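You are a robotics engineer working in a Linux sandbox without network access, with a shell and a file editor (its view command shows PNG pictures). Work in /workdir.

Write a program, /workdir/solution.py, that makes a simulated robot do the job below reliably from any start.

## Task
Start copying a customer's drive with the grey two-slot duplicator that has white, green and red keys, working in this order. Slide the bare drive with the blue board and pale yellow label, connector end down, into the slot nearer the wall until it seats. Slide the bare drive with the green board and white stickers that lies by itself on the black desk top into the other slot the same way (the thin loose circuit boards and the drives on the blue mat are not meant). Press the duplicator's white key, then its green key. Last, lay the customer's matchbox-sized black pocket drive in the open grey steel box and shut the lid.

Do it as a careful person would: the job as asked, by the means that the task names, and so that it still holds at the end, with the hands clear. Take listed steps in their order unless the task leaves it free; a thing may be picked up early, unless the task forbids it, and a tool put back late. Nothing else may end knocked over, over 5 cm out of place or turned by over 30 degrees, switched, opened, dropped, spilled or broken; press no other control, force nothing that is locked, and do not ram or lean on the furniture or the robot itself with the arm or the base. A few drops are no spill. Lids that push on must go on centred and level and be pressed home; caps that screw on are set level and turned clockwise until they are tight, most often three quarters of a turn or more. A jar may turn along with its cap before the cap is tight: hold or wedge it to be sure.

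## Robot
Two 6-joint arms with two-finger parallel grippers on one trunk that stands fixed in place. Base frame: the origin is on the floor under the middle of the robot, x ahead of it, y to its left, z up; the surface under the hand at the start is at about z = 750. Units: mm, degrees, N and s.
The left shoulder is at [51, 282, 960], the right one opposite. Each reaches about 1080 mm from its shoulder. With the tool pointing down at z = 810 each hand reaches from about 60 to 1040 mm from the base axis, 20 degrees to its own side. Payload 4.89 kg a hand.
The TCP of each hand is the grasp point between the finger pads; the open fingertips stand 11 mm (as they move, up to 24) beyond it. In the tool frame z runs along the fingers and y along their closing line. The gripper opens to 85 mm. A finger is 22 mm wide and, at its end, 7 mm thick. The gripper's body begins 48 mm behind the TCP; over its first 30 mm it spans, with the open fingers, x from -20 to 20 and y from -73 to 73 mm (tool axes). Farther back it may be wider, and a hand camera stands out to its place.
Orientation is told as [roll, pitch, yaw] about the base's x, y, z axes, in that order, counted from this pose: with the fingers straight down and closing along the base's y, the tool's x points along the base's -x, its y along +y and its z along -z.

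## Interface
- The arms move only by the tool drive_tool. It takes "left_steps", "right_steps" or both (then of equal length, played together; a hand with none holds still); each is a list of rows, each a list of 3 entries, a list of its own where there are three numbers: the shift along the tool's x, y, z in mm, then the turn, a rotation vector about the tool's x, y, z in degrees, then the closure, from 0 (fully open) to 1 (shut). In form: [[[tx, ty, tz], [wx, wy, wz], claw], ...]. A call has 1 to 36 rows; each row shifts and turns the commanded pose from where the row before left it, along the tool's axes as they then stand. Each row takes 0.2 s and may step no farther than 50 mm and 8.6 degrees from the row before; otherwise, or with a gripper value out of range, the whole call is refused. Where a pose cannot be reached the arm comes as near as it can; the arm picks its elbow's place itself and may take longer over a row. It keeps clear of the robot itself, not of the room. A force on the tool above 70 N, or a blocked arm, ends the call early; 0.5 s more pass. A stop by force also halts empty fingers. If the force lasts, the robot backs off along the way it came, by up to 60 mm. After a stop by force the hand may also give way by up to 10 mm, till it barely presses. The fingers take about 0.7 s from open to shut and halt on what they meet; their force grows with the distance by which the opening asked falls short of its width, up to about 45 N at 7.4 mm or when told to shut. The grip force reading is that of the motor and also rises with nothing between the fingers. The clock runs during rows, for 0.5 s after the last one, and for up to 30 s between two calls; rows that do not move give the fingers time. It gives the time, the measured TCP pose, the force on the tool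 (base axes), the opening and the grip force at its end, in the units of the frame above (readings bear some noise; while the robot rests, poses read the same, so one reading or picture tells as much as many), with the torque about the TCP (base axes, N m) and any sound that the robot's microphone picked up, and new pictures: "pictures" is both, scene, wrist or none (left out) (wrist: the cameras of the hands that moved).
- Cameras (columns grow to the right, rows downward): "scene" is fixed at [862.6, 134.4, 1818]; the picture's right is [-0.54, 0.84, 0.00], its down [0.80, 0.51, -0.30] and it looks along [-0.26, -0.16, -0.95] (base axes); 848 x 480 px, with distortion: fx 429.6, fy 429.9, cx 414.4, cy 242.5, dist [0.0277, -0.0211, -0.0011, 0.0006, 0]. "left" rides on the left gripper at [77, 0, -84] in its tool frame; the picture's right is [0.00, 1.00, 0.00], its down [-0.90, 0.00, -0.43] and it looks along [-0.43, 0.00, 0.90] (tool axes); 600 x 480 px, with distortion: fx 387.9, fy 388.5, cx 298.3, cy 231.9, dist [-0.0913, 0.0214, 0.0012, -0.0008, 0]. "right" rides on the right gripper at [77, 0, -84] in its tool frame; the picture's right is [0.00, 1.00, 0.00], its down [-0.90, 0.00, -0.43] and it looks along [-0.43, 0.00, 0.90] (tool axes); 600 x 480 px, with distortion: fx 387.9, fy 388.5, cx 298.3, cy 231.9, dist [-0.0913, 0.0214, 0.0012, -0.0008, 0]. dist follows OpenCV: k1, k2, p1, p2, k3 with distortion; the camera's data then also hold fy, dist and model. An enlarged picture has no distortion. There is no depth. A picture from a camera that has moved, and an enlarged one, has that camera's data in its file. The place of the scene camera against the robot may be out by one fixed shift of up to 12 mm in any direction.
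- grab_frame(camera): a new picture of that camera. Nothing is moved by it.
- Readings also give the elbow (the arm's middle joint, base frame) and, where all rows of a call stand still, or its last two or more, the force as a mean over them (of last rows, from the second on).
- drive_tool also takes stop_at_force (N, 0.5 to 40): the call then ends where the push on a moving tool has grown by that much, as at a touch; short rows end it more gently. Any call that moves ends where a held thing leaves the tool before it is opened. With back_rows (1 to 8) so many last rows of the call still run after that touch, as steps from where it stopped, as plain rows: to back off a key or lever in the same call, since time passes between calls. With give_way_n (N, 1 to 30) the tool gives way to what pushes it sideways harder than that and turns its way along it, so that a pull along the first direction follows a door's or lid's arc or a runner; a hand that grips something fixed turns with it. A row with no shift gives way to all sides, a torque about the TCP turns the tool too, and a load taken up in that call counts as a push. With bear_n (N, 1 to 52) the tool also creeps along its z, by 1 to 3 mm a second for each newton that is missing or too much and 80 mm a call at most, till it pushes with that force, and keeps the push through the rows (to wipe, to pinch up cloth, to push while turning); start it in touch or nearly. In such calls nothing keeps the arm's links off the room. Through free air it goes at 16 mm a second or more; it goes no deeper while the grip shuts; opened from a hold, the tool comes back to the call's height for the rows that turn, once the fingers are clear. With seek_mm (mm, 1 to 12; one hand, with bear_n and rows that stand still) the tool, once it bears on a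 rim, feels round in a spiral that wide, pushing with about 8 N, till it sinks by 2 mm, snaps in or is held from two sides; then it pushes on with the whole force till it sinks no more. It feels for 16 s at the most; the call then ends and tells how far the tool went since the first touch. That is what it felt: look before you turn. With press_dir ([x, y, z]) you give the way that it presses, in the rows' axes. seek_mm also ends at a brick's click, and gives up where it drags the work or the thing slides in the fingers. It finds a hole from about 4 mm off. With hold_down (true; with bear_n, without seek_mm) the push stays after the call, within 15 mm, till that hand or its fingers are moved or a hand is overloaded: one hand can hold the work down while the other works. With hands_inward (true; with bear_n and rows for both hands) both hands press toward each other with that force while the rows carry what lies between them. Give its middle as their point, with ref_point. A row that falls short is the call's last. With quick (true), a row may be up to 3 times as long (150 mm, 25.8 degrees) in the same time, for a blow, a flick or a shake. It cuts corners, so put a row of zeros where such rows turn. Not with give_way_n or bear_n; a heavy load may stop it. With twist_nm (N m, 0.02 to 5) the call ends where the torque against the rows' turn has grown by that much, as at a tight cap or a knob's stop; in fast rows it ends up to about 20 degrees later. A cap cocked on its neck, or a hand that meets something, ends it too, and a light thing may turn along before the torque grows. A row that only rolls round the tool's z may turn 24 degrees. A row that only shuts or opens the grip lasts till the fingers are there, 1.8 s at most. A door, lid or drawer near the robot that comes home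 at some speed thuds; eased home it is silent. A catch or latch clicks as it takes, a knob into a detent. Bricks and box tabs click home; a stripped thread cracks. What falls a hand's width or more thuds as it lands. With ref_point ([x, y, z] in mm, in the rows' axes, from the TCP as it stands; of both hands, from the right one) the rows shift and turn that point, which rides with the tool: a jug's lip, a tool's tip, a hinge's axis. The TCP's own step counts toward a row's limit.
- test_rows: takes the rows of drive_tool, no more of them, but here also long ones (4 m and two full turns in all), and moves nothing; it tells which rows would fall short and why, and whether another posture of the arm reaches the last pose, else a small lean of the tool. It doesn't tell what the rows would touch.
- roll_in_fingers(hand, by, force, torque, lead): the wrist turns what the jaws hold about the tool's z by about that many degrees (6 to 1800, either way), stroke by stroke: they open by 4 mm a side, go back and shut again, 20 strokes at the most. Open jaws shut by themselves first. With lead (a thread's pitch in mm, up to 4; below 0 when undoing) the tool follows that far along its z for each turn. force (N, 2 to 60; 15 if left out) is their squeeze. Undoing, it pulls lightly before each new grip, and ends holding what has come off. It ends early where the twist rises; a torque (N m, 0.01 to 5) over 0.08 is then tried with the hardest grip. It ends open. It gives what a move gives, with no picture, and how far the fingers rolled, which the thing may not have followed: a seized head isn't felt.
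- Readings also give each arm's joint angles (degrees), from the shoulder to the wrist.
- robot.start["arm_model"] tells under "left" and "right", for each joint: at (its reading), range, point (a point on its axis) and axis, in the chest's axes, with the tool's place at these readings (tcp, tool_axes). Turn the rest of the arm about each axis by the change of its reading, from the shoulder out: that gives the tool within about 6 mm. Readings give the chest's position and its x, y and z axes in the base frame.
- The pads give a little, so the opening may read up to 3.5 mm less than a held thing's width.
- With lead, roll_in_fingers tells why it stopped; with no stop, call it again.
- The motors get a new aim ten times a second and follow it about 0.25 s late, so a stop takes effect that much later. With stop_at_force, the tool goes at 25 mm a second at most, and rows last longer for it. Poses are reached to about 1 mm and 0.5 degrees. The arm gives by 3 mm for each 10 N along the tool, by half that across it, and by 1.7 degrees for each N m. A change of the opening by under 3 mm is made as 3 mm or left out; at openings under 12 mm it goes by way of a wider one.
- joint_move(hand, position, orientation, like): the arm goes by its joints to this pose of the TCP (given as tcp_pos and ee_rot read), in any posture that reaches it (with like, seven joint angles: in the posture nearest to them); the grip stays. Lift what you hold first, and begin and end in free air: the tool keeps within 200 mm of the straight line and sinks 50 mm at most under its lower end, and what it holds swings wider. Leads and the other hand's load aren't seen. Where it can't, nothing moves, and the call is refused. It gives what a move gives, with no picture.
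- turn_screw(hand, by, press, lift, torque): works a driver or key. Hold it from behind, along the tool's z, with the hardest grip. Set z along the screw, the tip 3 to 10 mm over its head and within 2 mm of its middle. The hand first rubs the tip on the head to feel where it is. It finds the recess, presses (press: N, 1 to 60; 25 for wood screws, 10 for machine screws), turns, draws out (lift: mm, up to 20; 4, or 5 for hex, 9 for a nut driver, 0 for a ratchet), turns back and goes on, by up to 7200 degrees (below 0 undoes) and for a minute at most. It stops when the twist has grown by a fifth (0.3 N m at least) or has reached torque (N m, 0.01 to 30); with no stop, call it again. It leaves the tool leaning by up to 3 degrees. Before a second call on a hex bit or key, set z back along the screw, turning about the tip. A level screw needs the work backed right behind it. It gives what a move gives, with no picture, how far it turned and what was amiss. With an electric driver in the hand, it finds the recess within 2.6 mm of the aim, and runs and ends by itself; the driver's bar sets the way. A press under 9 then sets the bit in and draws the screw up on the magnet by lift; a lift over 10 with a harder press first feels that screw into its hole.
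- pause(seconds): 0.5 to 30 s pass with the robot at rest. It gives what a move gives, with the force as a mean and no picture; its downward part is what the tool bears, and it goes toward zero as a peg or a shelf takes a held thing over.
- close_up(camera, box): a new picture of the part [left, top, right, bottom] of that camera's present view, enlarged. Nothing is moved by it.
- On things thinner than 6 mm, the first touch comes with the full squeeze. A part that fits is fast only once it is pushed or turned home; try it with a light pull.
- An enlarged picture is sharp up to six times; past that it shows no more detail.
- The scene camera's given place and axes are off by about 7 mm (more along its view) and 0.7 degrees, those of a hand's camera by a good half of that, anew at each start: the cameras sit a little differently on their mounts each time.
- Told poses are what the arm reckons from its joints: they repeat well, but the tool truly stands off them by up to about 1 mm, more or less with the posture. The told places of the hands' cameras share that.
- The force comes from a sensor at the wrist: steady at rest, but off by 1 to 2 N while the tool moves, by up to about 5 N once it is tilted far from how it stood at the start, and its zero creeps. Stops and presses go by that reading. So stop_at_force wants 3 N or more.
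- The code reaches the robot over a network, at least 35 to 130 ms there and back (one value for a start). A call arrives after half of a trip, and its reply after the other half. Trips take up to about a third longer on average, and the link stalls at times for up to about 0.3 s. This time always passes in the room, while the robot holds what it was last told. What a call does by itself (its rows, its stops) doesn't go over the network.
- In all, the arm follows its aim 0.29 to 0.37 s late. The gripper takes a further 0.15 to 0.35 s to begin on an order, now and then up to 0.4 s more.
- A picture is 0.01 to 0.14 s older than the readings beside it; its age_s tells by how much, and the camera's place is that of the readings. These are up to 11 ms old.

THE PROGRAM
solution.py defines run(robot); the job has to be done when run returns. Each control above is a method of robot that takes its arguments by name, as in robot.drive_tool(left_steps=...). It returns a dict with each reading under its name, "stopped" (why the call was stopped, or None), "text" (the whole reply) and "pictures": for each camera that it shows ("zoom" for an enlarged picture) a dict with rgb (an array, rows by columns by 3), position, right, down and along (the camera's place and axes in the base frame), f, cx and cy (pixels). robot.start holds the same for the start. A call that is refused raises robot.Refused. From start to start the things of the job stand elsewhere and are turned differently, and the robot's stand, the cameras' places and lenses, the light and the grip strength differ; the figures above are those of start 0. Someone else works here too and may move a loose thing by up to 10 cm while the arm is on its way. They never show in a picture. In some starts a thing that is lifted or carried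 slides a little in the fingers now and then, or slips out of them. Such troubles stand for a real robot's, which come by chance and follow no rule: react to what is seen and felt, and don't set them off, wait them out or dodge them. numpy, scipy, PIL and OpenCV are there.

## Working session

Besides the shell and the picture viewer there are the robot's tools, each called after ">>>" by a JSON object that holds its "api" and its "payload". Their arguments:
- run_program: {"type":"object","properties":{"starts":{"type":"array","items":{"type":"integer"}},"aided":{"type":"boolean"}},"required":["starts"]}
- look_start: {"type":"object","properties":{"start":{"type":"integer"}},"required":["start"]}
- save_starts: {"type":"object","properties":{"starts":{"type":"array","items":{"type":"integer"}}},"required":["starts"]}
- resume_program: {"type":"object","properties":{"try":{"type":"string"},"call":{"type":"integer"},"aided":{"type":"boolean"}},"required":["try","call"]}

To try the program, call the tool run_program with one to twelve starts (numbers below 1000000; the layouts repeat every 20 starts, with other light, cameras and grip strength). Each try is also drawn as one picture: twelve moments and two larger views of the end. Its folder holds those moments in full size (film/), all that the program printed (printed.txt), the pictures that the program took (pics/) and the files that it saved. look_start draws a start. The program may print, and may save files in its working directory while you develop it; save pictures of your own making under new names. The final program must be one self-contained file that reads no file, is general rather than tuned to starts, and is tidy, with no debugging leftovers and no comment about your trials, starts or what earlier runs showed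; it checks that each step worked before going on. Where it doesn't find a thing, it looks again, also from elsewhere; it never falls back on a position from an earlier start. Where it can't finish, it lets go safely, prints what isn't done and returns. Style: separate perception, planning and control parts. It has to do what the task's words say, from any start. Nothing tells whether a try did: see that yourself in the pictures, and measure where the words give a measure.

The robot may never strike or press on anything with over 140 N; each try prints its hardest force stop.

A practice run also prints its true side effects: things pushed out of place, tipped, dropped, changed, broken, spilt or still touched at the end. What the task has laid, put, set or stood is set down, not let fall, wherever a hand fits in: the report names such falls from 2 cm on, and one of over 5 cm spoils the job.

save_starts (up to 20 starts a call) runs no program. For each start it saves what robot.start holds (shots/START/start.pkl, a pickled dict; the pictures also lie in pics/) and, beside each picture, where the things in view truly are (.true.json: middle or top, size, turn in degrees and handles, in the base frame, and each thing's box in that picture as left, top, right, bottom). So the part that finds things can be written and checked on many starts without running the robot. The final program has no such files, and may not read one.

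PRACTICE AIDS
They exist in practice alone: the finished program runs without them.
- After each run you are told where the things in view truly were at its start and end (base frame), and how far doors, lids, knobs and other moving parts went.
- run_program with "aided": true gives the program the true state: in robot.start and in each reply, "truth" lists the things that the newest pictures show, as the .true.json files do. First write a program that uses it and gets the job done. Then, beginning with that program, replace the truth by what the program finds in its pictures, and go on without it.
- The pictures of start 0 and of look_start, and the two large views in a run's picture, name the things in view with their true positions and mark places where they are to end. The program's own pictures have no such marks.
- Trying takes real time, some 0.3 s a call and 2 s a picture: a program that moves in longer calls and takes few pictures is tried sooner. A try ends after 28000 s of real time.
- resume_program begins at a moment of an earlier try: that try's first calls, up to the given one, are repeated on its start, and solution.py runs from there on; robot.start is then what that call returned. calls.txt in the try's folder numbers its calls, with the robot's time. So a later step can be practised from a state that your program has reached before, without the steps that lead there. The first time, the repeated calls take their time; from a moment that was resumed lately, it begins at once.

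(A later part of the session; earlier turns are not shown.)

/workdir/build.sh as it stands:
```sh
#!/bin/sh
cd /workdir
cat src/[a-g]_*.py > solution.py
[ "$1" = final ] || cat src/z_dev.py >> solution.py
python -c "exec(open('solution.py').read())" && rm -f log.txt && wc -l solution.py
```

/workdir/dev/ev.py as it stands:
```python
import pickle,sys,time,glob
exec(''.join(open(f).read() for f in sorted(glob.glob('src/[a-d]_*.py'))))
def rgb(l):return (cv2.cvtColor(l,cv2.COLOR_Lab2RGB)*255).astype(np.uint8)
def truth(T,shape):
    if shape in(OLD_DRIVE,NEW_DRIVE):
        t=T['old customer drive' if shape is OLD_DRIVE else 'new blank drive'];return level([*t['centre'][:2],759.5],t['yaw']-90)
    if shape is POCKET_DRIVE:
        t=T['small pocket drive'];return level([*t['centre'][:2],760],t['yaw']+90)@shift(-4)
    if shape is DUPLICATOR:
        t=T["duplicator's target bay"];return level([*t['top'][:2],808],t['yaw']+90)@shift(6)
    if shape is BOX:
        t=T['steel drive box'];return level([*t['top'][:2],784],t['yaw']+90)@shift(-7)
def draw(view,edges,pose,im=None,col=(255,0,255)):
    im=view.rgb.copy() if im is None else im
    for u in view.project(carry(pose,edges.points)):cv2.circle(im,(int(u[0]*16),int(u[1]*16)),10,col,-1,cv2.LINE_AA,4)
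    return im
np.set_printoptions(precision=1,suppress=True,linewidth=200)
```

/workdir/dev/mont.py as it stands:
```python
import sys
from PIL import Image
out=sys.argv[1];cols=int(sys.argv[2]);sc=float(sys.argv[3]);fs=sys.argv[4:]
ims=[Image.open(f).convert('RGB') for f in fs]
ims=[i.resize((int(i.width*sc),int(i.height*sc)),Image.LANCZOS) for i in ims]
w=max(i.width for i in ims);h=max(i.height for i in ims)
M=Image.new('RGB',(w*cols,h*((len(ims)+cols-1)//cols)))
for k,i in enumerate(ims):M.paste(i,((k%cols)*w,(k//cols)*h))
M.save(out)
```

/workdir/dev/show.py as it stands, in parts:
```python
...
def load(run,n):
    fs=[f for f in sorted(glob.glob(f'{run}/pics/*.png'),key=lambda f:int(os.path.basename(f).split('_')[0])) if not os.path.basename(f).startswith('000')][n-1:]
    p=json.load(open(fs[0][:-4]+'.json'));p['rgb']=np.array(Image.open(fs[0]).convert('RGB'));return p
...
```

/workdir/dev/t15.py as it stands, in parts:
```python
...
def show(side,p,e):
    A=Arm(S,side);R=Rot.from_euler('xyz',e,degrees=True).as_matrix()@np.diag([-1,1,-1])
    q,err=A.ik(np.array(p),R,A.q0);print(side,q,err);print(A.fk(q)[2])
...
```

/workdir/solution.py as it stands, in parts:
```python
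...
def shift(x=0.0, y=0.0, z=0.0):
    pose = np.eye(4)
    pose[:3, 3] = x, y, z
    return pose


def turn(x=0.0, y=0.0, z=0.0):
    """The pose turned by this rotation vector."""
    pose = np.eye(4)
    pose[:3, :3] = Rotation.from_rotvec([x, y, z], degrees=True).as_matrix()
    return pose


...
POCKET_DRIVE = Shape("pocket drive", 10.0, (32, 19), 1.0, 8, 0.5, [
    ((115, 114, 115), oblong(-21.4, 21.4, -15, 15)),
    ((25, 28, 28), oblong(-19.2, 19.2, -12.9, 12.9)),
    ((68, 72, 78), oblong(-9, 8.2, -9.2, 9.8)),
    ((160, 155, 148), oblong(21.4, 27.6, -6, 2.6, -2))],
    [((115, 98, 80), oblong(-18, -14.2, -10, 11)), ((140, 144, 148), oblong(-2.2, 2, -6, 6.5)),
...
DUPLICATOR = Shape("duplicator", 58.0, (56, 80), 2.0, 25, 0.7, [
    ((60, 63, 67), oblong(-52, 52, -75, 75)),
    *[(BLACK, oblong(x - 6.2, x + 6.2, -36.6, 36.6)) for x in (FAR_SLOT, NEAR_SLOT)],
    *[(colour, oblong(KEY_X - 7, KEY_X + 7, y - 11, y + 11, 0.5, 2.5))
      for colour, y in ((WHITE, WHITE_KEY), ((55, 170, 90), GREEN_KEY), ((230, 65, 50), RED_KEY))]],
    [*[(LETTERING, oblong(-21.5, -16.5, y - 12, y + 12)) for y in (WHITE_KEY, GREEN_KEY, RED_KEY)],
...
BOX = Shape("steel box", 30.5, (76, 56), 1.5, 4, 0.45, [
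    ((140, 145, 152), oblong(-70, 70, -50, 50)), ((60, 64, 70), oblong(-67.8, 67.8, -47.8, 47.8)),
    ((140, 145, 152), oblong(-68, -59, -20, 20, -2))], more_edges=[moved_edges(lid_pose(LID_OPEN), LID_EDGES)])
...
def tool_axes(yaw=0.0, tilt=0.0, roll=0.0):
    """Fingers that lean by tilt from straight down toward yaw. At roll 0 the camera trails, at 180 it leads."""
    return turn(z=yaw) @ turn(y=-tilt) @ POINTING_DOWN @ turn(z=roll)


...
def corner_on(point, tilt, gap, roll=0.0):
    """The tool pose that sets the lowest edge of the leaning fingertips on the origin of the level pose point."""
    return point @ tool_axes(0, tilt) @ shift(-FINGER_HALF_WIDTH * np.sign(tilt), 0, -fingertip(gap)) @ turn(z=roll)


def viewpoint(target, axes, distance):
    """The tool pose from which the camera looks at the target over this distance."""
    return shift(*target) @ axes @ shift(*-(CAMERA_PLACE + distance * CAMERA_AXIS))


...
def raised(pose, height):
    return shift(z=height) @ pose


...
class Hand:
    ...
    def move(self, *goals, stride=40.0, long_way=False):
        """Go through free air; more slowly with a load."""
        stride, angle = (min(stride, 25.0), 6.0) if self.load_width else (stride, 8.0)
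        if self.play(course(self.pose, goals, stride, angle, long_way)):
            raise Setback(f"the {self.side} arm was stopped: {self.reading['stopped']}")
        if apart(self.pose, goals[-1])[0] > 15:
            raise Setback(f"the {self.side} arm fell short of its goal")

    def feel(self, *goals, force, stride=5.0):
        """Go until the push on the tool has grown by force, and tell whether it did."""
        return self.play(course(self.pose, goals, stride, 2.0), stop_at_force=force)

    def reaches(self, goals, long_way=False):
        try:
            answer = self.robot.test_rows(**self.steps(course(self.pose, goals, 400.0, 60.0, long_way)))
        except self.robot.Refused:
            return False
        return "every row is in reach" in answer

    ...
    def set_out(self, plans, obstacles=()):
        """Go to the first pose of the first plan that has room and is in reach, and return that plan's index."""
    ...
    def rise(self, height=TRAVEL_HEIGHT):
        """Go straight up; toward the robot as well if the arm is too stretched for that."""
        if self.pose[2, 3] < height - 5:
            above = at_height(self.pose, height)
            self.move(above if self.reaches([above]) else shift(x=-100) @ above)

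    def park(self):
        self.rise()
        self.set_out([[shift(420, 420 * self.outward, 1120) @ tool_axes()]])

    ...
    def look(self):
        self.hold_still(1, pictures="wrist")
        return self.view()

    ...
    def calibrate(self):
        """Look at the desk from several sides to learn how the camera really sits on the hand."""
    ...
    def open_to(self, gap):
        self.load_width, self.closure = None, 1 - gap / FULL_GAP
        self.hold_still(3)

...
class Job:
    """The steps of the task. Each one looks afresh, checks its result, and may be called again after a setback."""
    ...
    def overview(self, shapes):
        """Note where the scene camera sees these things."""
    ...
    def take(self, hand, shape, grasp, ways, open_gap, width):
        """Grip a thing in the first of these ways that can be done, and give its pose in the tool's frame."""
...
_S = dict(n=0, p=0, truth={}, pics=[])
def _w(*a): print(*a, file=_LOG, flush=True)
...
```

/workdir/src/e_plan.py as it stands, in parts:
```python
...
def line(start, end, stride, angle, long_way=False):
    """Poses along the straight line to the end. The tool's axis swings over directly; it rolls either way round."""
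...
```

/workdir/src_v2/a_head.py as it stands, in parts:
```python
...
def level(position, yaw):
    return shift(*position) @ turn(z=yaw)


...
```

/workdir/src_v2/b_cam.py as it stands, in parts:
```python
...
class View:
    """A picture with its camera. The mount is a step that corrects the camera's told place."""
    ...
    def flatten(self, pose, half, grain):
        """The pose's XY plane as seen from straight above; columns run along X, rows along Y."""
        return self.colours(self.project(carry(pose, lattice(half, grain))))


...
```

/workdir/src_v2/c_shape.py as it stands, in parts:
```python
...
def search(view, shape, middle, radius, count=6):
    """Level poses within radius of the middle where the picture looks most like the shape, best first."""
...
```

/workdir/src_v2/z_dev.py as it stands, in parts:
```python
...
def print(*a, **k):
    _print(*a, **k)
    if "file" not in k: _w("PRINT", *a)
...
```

View /workdir/pics/a.png

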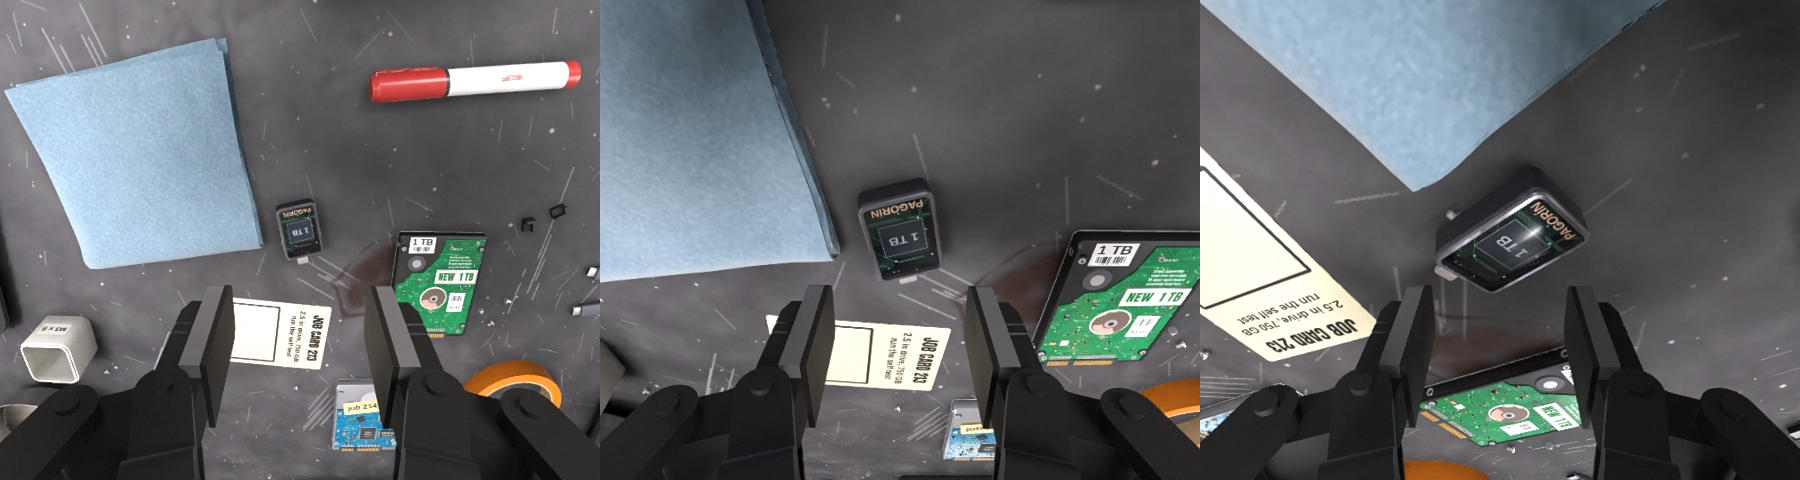

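```bash
cd /workdir; grep -n "" runs/021_start103/log.txt | sed -n '30,46p' | cut -c1-150; cat > dev/exp4.py <<'E'

def _run(robot):
    job=Job(robot);job.right.park();job.left.park();hand=job.right
    job.overview([POCKET_DRIVE,BOX,DUPLICATOR])
    hand.calibrate()
    g=lambda p,gap,t,r: corner_on(p@shift(z=-10),t,gap,r)
    held=job.take(hand,POCKET_DRIVE,g,[(42,180)],46,30)
    hand.move(raised(hand.pose,40))
    for yaw in(-90,90):
        plan=[shift(730,-90,z)@turn(z=a)@turn(y=b)@np.linalg.inv(held) for z,a,b in((820,0,42),(820,yaw,42),(820,yaw,75),(800,yaw,104))]
        if hand.reaches(plan):break
    hand.move(*plan)
    hand.feel(raised(hand.pose,-40),force=4,stride=2)
    hand.open_to(50);hand.rise()
    for ax,d in((tool_axes(),300),(tool_axes(0,-15),170),(tool_axes(60,-15),130)):
        hand.set_out([[viewpoint((730,-90,755),ax,d)]]); hand.look()
    _w(_S["truth"]["small pocket drive"])
E
./build.sh; cat dev/exp4.py >> solution.py
```

```text
30:#42 t90 r move<_run_module_as_main n30 [691.7 -20.9 812.1] [  0.  -44.4 179.9] F [ 5.1  1.6 -0.4] gap 29.6 j6 -167.0  right hand out of reach, appr
31:#43 t94 r feel<_run_module_as_main n21 [690.8 -20.7 790.7] [  0.1 -44.4 180. ] F [5.5 1.2 1. ] gap 29.6 j6 -167.0 STOP stopped in row 14 (right han
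32:#44 t95 r open_to<let_go<_run_module_as_main n3 [690.8 -20.7 790.7] [  0.1 -44.4 179.9] F [5.8 1.5 0.4] gap 43.5 j6 -167.0 
33:#45 t96 r move<let_go<_run_module_as_main n5 [695.6 -21.7 796.8] [  -0.5  -44.  -179.7] F [ 5.1  1.3 -0.2] gap 43.5 j6 -167.3  right hand out of re
34:Traceback (most recent call last):
35:  File "solution.py", line 1313, in run
36:    try: _run(_Robot(robot))
37:         ~~~~^^^^^^^^^^^^^^^
38:  File "solution.py", line 1336, in _run
39:    hand.let_go();hand.rise()
40:    ~~~~~~~~~~~^^
41:  File "solution.py", line 867, in let_go
42:    self.move(self.pose @ shift(z=-45), stride=10.0)
43:    ~~~~~~~~~^^^^^^^^^^^^^^^^^^^^^^^^^^^^^^^^^^^^^^^
44:  File "solution.py", line 764, in move
45:    raise Setback(f"the {self.side} arm fell short of its goal")
46:<run_path>.Setback: the right arm fell short of its goal
1315 solution.py
```

>>> {"api": "run_program", "payload": {"starts": [103], "aided": true}}

```text
start 103: the program ran to its end; ended at 108 s after 57 calls; force stops 0; side effects: small pocket drive was let fall 5 cm into its place; picture: runs/024_start103/film.png
truly, at the start (base frame, mm): old customer drive middle [850.0, 50.0, 755.0], turned 90.0 degrees; duplicator's source bay top [1048.0, 50.0, 772.0], turned -90.0 degrees; new blank drive middle [690.0, 90.0, 755.0], turned 90.0 degrees; duplicator's target bay top [1014.0, 50.0, 772.0], turned -90.0 degrees; duplicator power key middle [985.0, 94.0, 809.0], slid to -0.0 (shut 0.0, open 2.0); duplicator clone key middle [985.0, 50.0, 809.0], slid to -0.0 (shut 0.0, open 2.0); small pocket drive middle [854.0, -140.0, 755.0], turned -90.0 degrees; steel drive box top [355.0, -33.0, 753.0], turned -78.0 degrees; steel box lid middle [441.0, -14.0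, 854.0], turned to 110.0 degrees (shut 0.0, open 110.0); box lock screw middle [455.0, -16.0, 898.0], turned to -0.0 degrees (shut 0.0, open 90.0); black adapter plug middle [545.0, 244.0, 754.0], turned -160.0 degrees; marker pen middle [525.0, 90.0, 759.0], turned -84.0 degrees; black rubber bumper middle [620.0, 180.0, 753.0], turned -60.0 degrees; black rubber bumper middle [632.0, 158.0, 753.0], turned 10.0 degrees; free grey cable end middle [677.0, 245.0, 753.0], turned 172.0 degrees; folded blue wiping cloth middle [590.0, -135.0, 753.0], its own corners [[503.0, -71.0, 751.0], [503.0, -78.0, 753.0], [507.0, -76.0, 754.0], [511.0, -73.0, 756.0]], 27% lying open
truly, at the end (base frame, mm): old customer drive middle [850.0, 50.0, 755.0], turned 90.0 degrees; duplicator's source bay top [1048.0, 50.0, 772.0], turned -90.0 degrees; new blank drive middle [690.0, 90.0, 755.0], turned 90.0 degrees; duplicator's target bay top [1014.0, 50.0, 772.0], turned -90.0 degrees; duplicator power key middle [985.0, 94.0, 809.0], slid to -0.0 (shut 0.0, open 2.0); duplicator clone key middle [985.0, 50.0, 809.0], slid to -0.0 (shut 0.0, open 2.0); small pocket drive middle [733.0, -115.0, 755.0], turned 179.0 degrees; steel drive box top [355.0, -33.0, 753.0], turned -78.0 degrees; steel box lid middle [441.0, -14.0, 854.0], turned to 110.0 degrees (shut 0.0, open 110.0); job card middle [745.0, -51.0, 750.0], turned -6.0 degrees; stray screw middle [810.0, -25.0, 752.0], turned -70.0 degrees; stray screw middle [650.0, -35.0, 752.0], turned -80.0 degrees; spare screw middle [740.0, -230.0, 755.0], turned -101.0 degrees; spare screw middle [750.0, -230.0, 755.0], turned -85.0 degrees; spare screw middle [760.0, -231.0, 755.0], turned -90.0 degrees; white screw pot middle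 [750.0, -237.0, 770.0], turned -91.0 degrees
truly, parts that move: duplicator power key slides from 0 (shut) to 2 (open) mm: -0 at the start, -0 to -0 on the way, -0 at the end; duplicator clone key slides from 0 (shut) to 2 (open) mm: -0 at the start, -0 to -0 on the way, -0 at the end; steel box lid turns from 0 (shut) to 110 (open) degrees: 110 at the start, 110 to 110 on the way, 110 at the end; box lock screw turns from 0 (shut) to 90 (open) degrees: -0 at the start, -0 to -0 on the way, -0 at the end; kitchen scale tare button slides from 0 (shut) to 2 (open) mm: -0 at the start, -0 to -0 on the way, -0 at the end; mouse main button slides from 0 (shut) to 1 (open) mm: -0 at the start, -0 to -0 on the way, -0 at the end; mouse menu button slides from 0 (shut) to 1 (open) mm: -0 at the start, -0 to -0 on the way, -0 at the end; keyboard right arrow key slides from 0 (shut) to 3 (open) mm: -0 at the start, -0 to -0 on the way, -0 at the end
```

```bash
cd /workdir; grep "small pocket" runs/024_start103/log.txt | cut -c1-250; python dev/mont.py pics/a.png 3 1 $(ls runs/024_start103/pics/*_right.png | tail -3)
```

```text
{'name': 'small pocket drive', 'centre': [733.0, -115.0, 755.0], 'size': [30.0, 50.0, 10.0], 'yaw': 179.0, 'tilt': 179, 'foot_top_z': [750.0, 760.0]}
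```

View /workdir/pics/a.png

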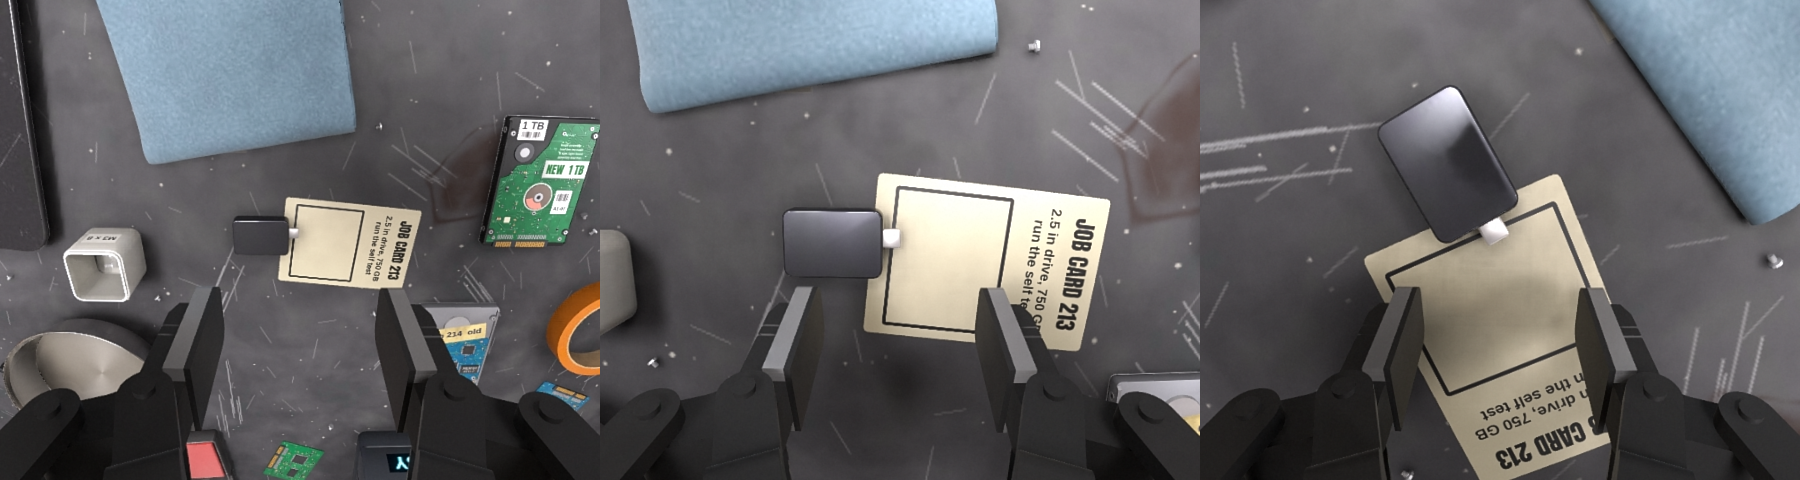

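```bash
cd /workdir; python - <<'E'
import re,glob,numpy as np
from collections import defaultdict
D=defaultdict(list)
for f in sorted(glob.glob('runs/01[789]_*/log.txt')):
    for l in open(f):
        m=re.match(r'\s+p(\d+) (.*) (OK|NO) like (\S+) sup (\S+) shown (\S+) moved \[(.*?)\] (err|mid) \[(.*?)\]',l)
        if m:
            e=np.array(m[9].split(),float);mv=np.array(m[7].split(),float)
            good=m[8]=='mid' or (np.hypot(*e[:2])<14 and abs(e[5])<6)
            D[m[2],m[3],'held' if m[8]=='mid' else 'right' if good else 'wrong'].append((float(m[4]),float(m[5]),float(m[6]),np.abs(mv[:3]).max(),abs(mv[4]),f[5:17],m[1]))
for k in sorted(D):
    a=np.array([x[:5] for x in D[k]]);print(k,len(a),'like',np.percentile(a[:,0],[0,10,50,100]),'sup',np.percentile(a[:,1],[0,10,50,100]),'shown',a[:,2].min(),'moved',a[:,3:].max(0))
    if k[1:] in(('NO','right'),('OK','wrong')): print('     ',[x[:3]+x[5:] for x in D[k]][:8])
E
grep -n "steel box" runs/018_start102/log.txt | head -5 | cut -c1-200
```

```text
('blue drive', 'NO', 'wrong') 2 like [-0.16  -0.156 -0.14  -0.12 ] sup [0.08  0.081 0.085 0.09 ] shown 1.0 moved [2.1 0. ]
('blue drive', 'OK', 'held') 65 like [0.76 0.76 0.79 0.87] sup [0.66 0.7  0.78 0.87] shown 0.46 moved [6.  6.9]
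('blue drive', 'OK', 'right') 71 like [0.73 0.76 0.9  0.93] sup [0.81 0.85 0.95 0.99] shown 0.47 moved [16.3  0.1]
('blue drive', 'OK', 'wrong') 7 like [0.89 0.89 0.91 0.92] sup [0.91  0.928 0.99  1.   ] shown 1.0 moved [17.1  0. ]
      [(0.89, 0.99, 1.0, '017_start101', '1'), (0.92, 0.96, 1.0, '017_start107', '1'), (0.91, 0.91, 1.0, '017_start111', '1'), (0.9, 0.99, 1.0, '017_start113', '1'), (0.89, 0.94, 1.0, '018_start105', '1'), (0.91, 1.0, 1.0, '018_start110', '1'), (0.91, 0.99, 1.0, '018_start124', '1')]
('duplicator', 'NO', 'right') 4 like [-0.05  -0.038  0.05   0.13 ] sup [0.19  0.193 0.22  0.27 ] shown 1.0 moved [6.2 0.1]
      [(0.11, 0.24, 1.0, '017_start103', '10'), (0.13, 0.27, 1.0, '018_start102', '10'), (-0.05, 0.2, 1.0, '018_start105', '10'), (-0.01, 0.19, 1.0, '018_start110', '10')]
('duplicator', 'NO', 'wrong') 9 like [-0.06  -0.012  0.08   0.36 ] sup [0.2  0.2  0.27 0.52] shown 1.0 moved [13.   0.1]
('duplicator', 'OK', 'right') 287 like [0.65 0.71 0.82 0.92] sup [0.52 0.61 0.71 0.98] shown 0.5 moved [15.7  0.2]
('duplicator', 'OK', 'wrong') 7 like [0.88  0.886 0.9   0.93 ] sup [0.83  0.842 0.89  0.98 ] shown 1.0 moved [12.7  0.1]
      [(0.89, 0.85, 1.0, '017_start101', '1'), (0.92, 0.98, 1.0, '017_start107', '1'), (0.93, 0.83, 1.0, '017_start111', '1'), (0.91, 0.9, 1.0, '017_start113', '1'), (0.9, 0.89, 1.0, '018_start105', '1'), (0.9, 0.91, 1.0, '018_start110', '1'), (0.88, 0.86, 1.0, '018_start124', '1')]
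('green drive', 'NO', 'wrong') 3 like [-0.14 -0.14 -0.14 -0.13] sup [0.06  0.062 0.07  0.08 ] shown 1.0 moved [3.2 0. ]
('green drive', 'OK', 'held') 70 like [0.71 0.74 0.77 0.92] sup [0.69 0.81 0.93 0.97] shown 0.54 moved [4.5 6.4]
('green drive', 'OK', 'right') 73 like [0.79 0.82 0.9  0.96] sup [0.65 0.7  0.83 0.95] shown 0.67 moved [12.2  0.1]
('green drive', 'OK', 'wrong') 6 like [0.91  0.91  0.925 0.94 ] sup [0.72 0.74 0.8  0.81] shown 1.0 moved [9.9 0.1]
      [(0.91, 0.81, 1.0, '017_start101', '2'), (0.93, 0.72, 1.0, '017_start107', '2'), (0.91, 0.81, 1.0, '017_start111', '1'), (0.93, 0.79, 1.0, '017_start113', '2'), (0.92, 0.81, 1.0, '018_start110', '2'), (0.94, 0.76, 1.0, '018_start124', '2')]
('pocket drive', 'NO', 'wrong') 1 like [-0.05 -0.05 -0.05 -0.05] sup [0.02 0.02 0.02 0.02] shown 1.0 moved [4.7 0. ]
('pocket drive', 'OK', 'right') 67 like [0.5  0.66 0.73 0.8 ] sup [0.58  0.746 0.86  0.94 ] shown 0.98 moved [2.7 0. ]
('pocket drive', 'OK', 'wrong') 7 like [0.52 0.52 0.59 0.67] sup [0.81  0.828 0.85  0.87 ] shown 1.0 moved [3.6 0. ]
      [(0.67, 0.85, 1.0, '017_start107', '1'), (0.63, 0.85, 1.0, '017_start111', '1'), (0.52, 0.84, 1.0, '017_start113', '1'), (0.52, 0.87, 1.0, '017_start119', '1'), (0.59, 0.81, 1.0, '018_start105', '1'), (0.61, 0.86, 1.0, '018_start106', '1'), (0.53, 0.84, 1.0, '018_start110', '1')]
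('shut box', 'OK', 'held') 2 like [0.93  0.931 0.935 0.94 ] sup [0.93  0.931 0.935 0.94 ] shown 1.0 moved [1.7 0. ]
('steel box', 'NO', 'right') 4 like [0.27  0.279 0.3   0.37 ] sup [0.4   0.505 0.76  0.82 ] shown 0.58 moved [4.7 0.2]
      [(0.3, 0.82, 0.58, '018_start112', '58'), (0.3, 0.75, 0.58, '018_start112', '65'), (0.27, 0.77, 0.58, '018_start112', '77'), (0.37, 0.4, 1.0, '018_start121', '44')]
('steel box', 'NO', 'wrong') 9 like [0.18  0.196 0.26  0.42 ] sup [0.07  0.102 0.16  0.42 ] shown 1.0 moved [5.3 0.1]
('steel box', 'OK', 'right') 120 like [0.33  0.379 0.55  0.75 ] sup [0.47  0.719 0.855 0.98 ] shown 0.58 moved [11.   0.6]
('steel box', 'OK', 'wrong') 67 like [0.36  0.422 0.53  0.73 ] sup [0.45 0.47 0.61 0.98] shown 0.59 moved [13.3  0.7]
      [(0.73, 0.78, 1.0, '017_start101', '3'), (0.69, 0.72, 1.0, '017_start101', '3'), (0.66, 0.96, 1.0, '017_start103', '3'), (0.62, 0.77, 1.0, '017_start103', '3'), (0.56, 0.5, 1.0, '017_start103', '3'), (0.55, 0.52, 1.0, '017_start103', '3'), (0.53, 0.46, 1.0, '017_start103', '3'), (0.58, 0.76, 1.0, '017_start103', '41')]
6:    p3 steel box OK like 0.58 sup 0.61 shown 1.00 moved [-1.2  0.4 -4.7  0.1  0.2  0.7] err [-12.9   4.8  -4.7   0.1   0.2   0.2]
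7:    p3 steel box OK like 0.56 sup 0.67 shown 0.95 moved [ 2.8 -1.5 -9.  -0.2  0.3  0.7] err [ -14.4    5.9   -9.     0.4    0.2 -179.8]
147:    p40 steel box OK like 0.45 sup 0.51 shown 1.00 moved [ 0.7  7.1 -0.8  0.1 -0.  -0.1] err [ -15.1   -1.2   -0.8   -0.    -0.1 -180. ]
168:    p45 steel box OK like 0.46 sup 0.53 shown 0.87 moved [-3.3 -0.5  0.2  0.   0.  -0.1] err [-11.8  -0.7  -0.6  -0.    0.  179.9]
170:    p46 steel box OK like 0.36 sup 0.67 shown 0.67 moved [-0.7  0.1  0.3 -0.   0.  -0. ] err [-11.1  -0.7  -0.3  -0.   -0.  179.9]
```

```bash
cd /workdir; sed -n 140,172p runs/018_start102/log.txt | grep "steel\|PRINT" | cut -c1-200; python dev/show.py 018_start102 3 39 40 41 45 46
```

```text
    p40 steel box OK like 0.45 sup 0.51 shown 1.00 moved [ 0.7  7.1 -0.8  0.1 -0.  -0.1] err [ -15.1   -1.2   -0.8   -0.    -0.1 -180. ]
    p45 steel box OK like 0.46 sup 0.53 shown 0.87 moved [-3.3 -0.5  0.2  0.   0.  -0.1] err [-11.8  -0.7  -0.6  -0.    0.  179.9]
    p46 steel box OK like 0.36 sup 0.67 shown 0.67 moved [-0.7  0.1  0.3 -0.   0.  -0. ] err [-11.1  -0.7  -0.3  -0.   -0.  179.9]
    p47 steel box OK like 0.36 sup 0.61 shown 0.59 moved [ 1.9  0.   0.5 -0.   0.  -0.1] err [-13.   -0.8   0.2  -0.   -0.  179.8]
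```

View /workdir/pics/a.png

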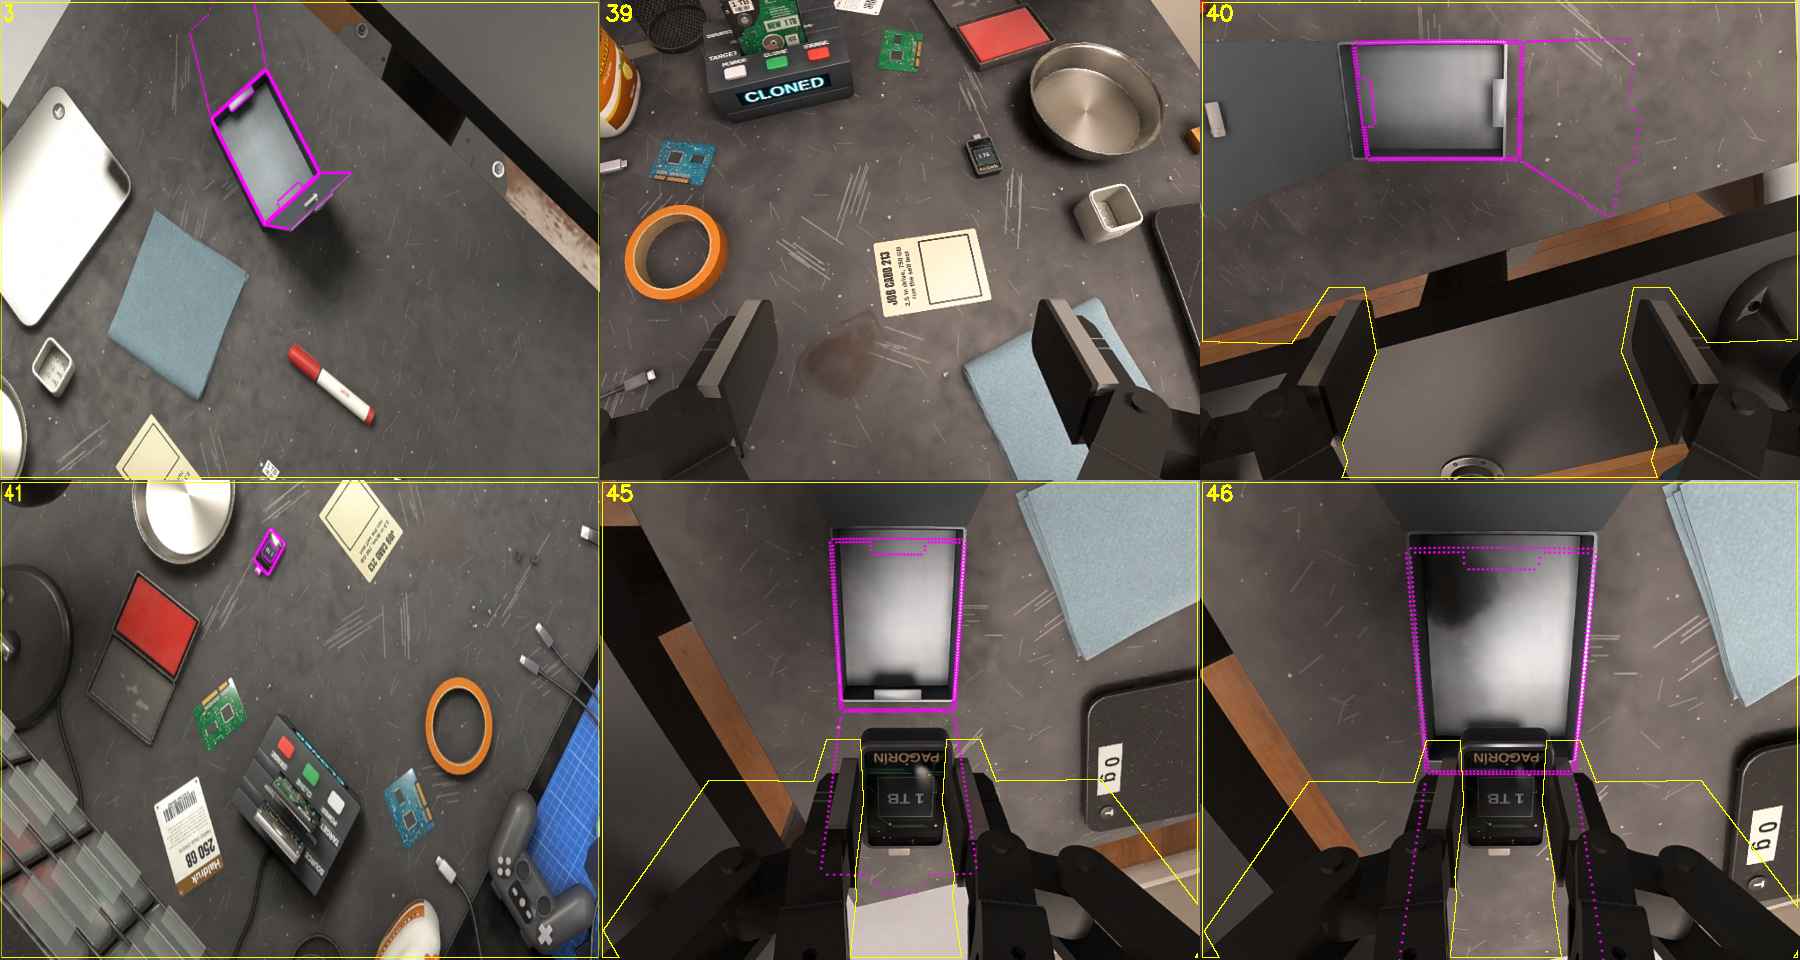

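```bash
cd /workdir; cat > dev/t17.py <<'E'
exec(open('dev/show.py').read().split("if __name__")[0])
import re
def mount(run):
    l=[x for x in open(run+'/log.txt') if 'calibrate_mount' in x][0];return np.array(re.search(r'\[(.*)\]',l)[1].split(),float)
def pic(run,name):
    p=json.load(open(f'{run}/pics/{name}.json'));p['rgb']=np.array(Image.open(f'{run}/pics/{name}.png').convert('RGB'));return View(p,mount(run))
def flat(v,pose,half,g):
    im=(cv2.cvtColor(v.flatten(pose,half,g),cv2.COLOR_Lab2RGB)*255).astype(np.uint8)
    for x in range(-50,51,10):
        c=int((x+half[0])/g);cv2.line(im,(c,0),(c,12 if x else 30),(255,0,255));r=int((x+half[1])/g);cv2.line(im,(0,r),(12 if x else 30,r),(255,0,255))
    return im
if __name__=='__main__':
    r='runs/019_start108';fs=sorted(glob.glob('runs/024_start103/pics/*_right.png'))
    ims=[flat(pic(r,'076_left'),level([854,99,759.5],-1),(60,45),.2),flat(pic(r,'124_left'),level([721,108,759.5],-4),(60,45),.2),
     flat(pic('runs/024_start103',os.path.basename(fs[-2])[:-4]),level([733,-115,760],89)@shift(-4),(36,27),.12)]
    cv2.imwrite('pics/a.png',np.hstack(ims)[...,::-1])
E
python dev/t17.py
```

```text
(no output)
```

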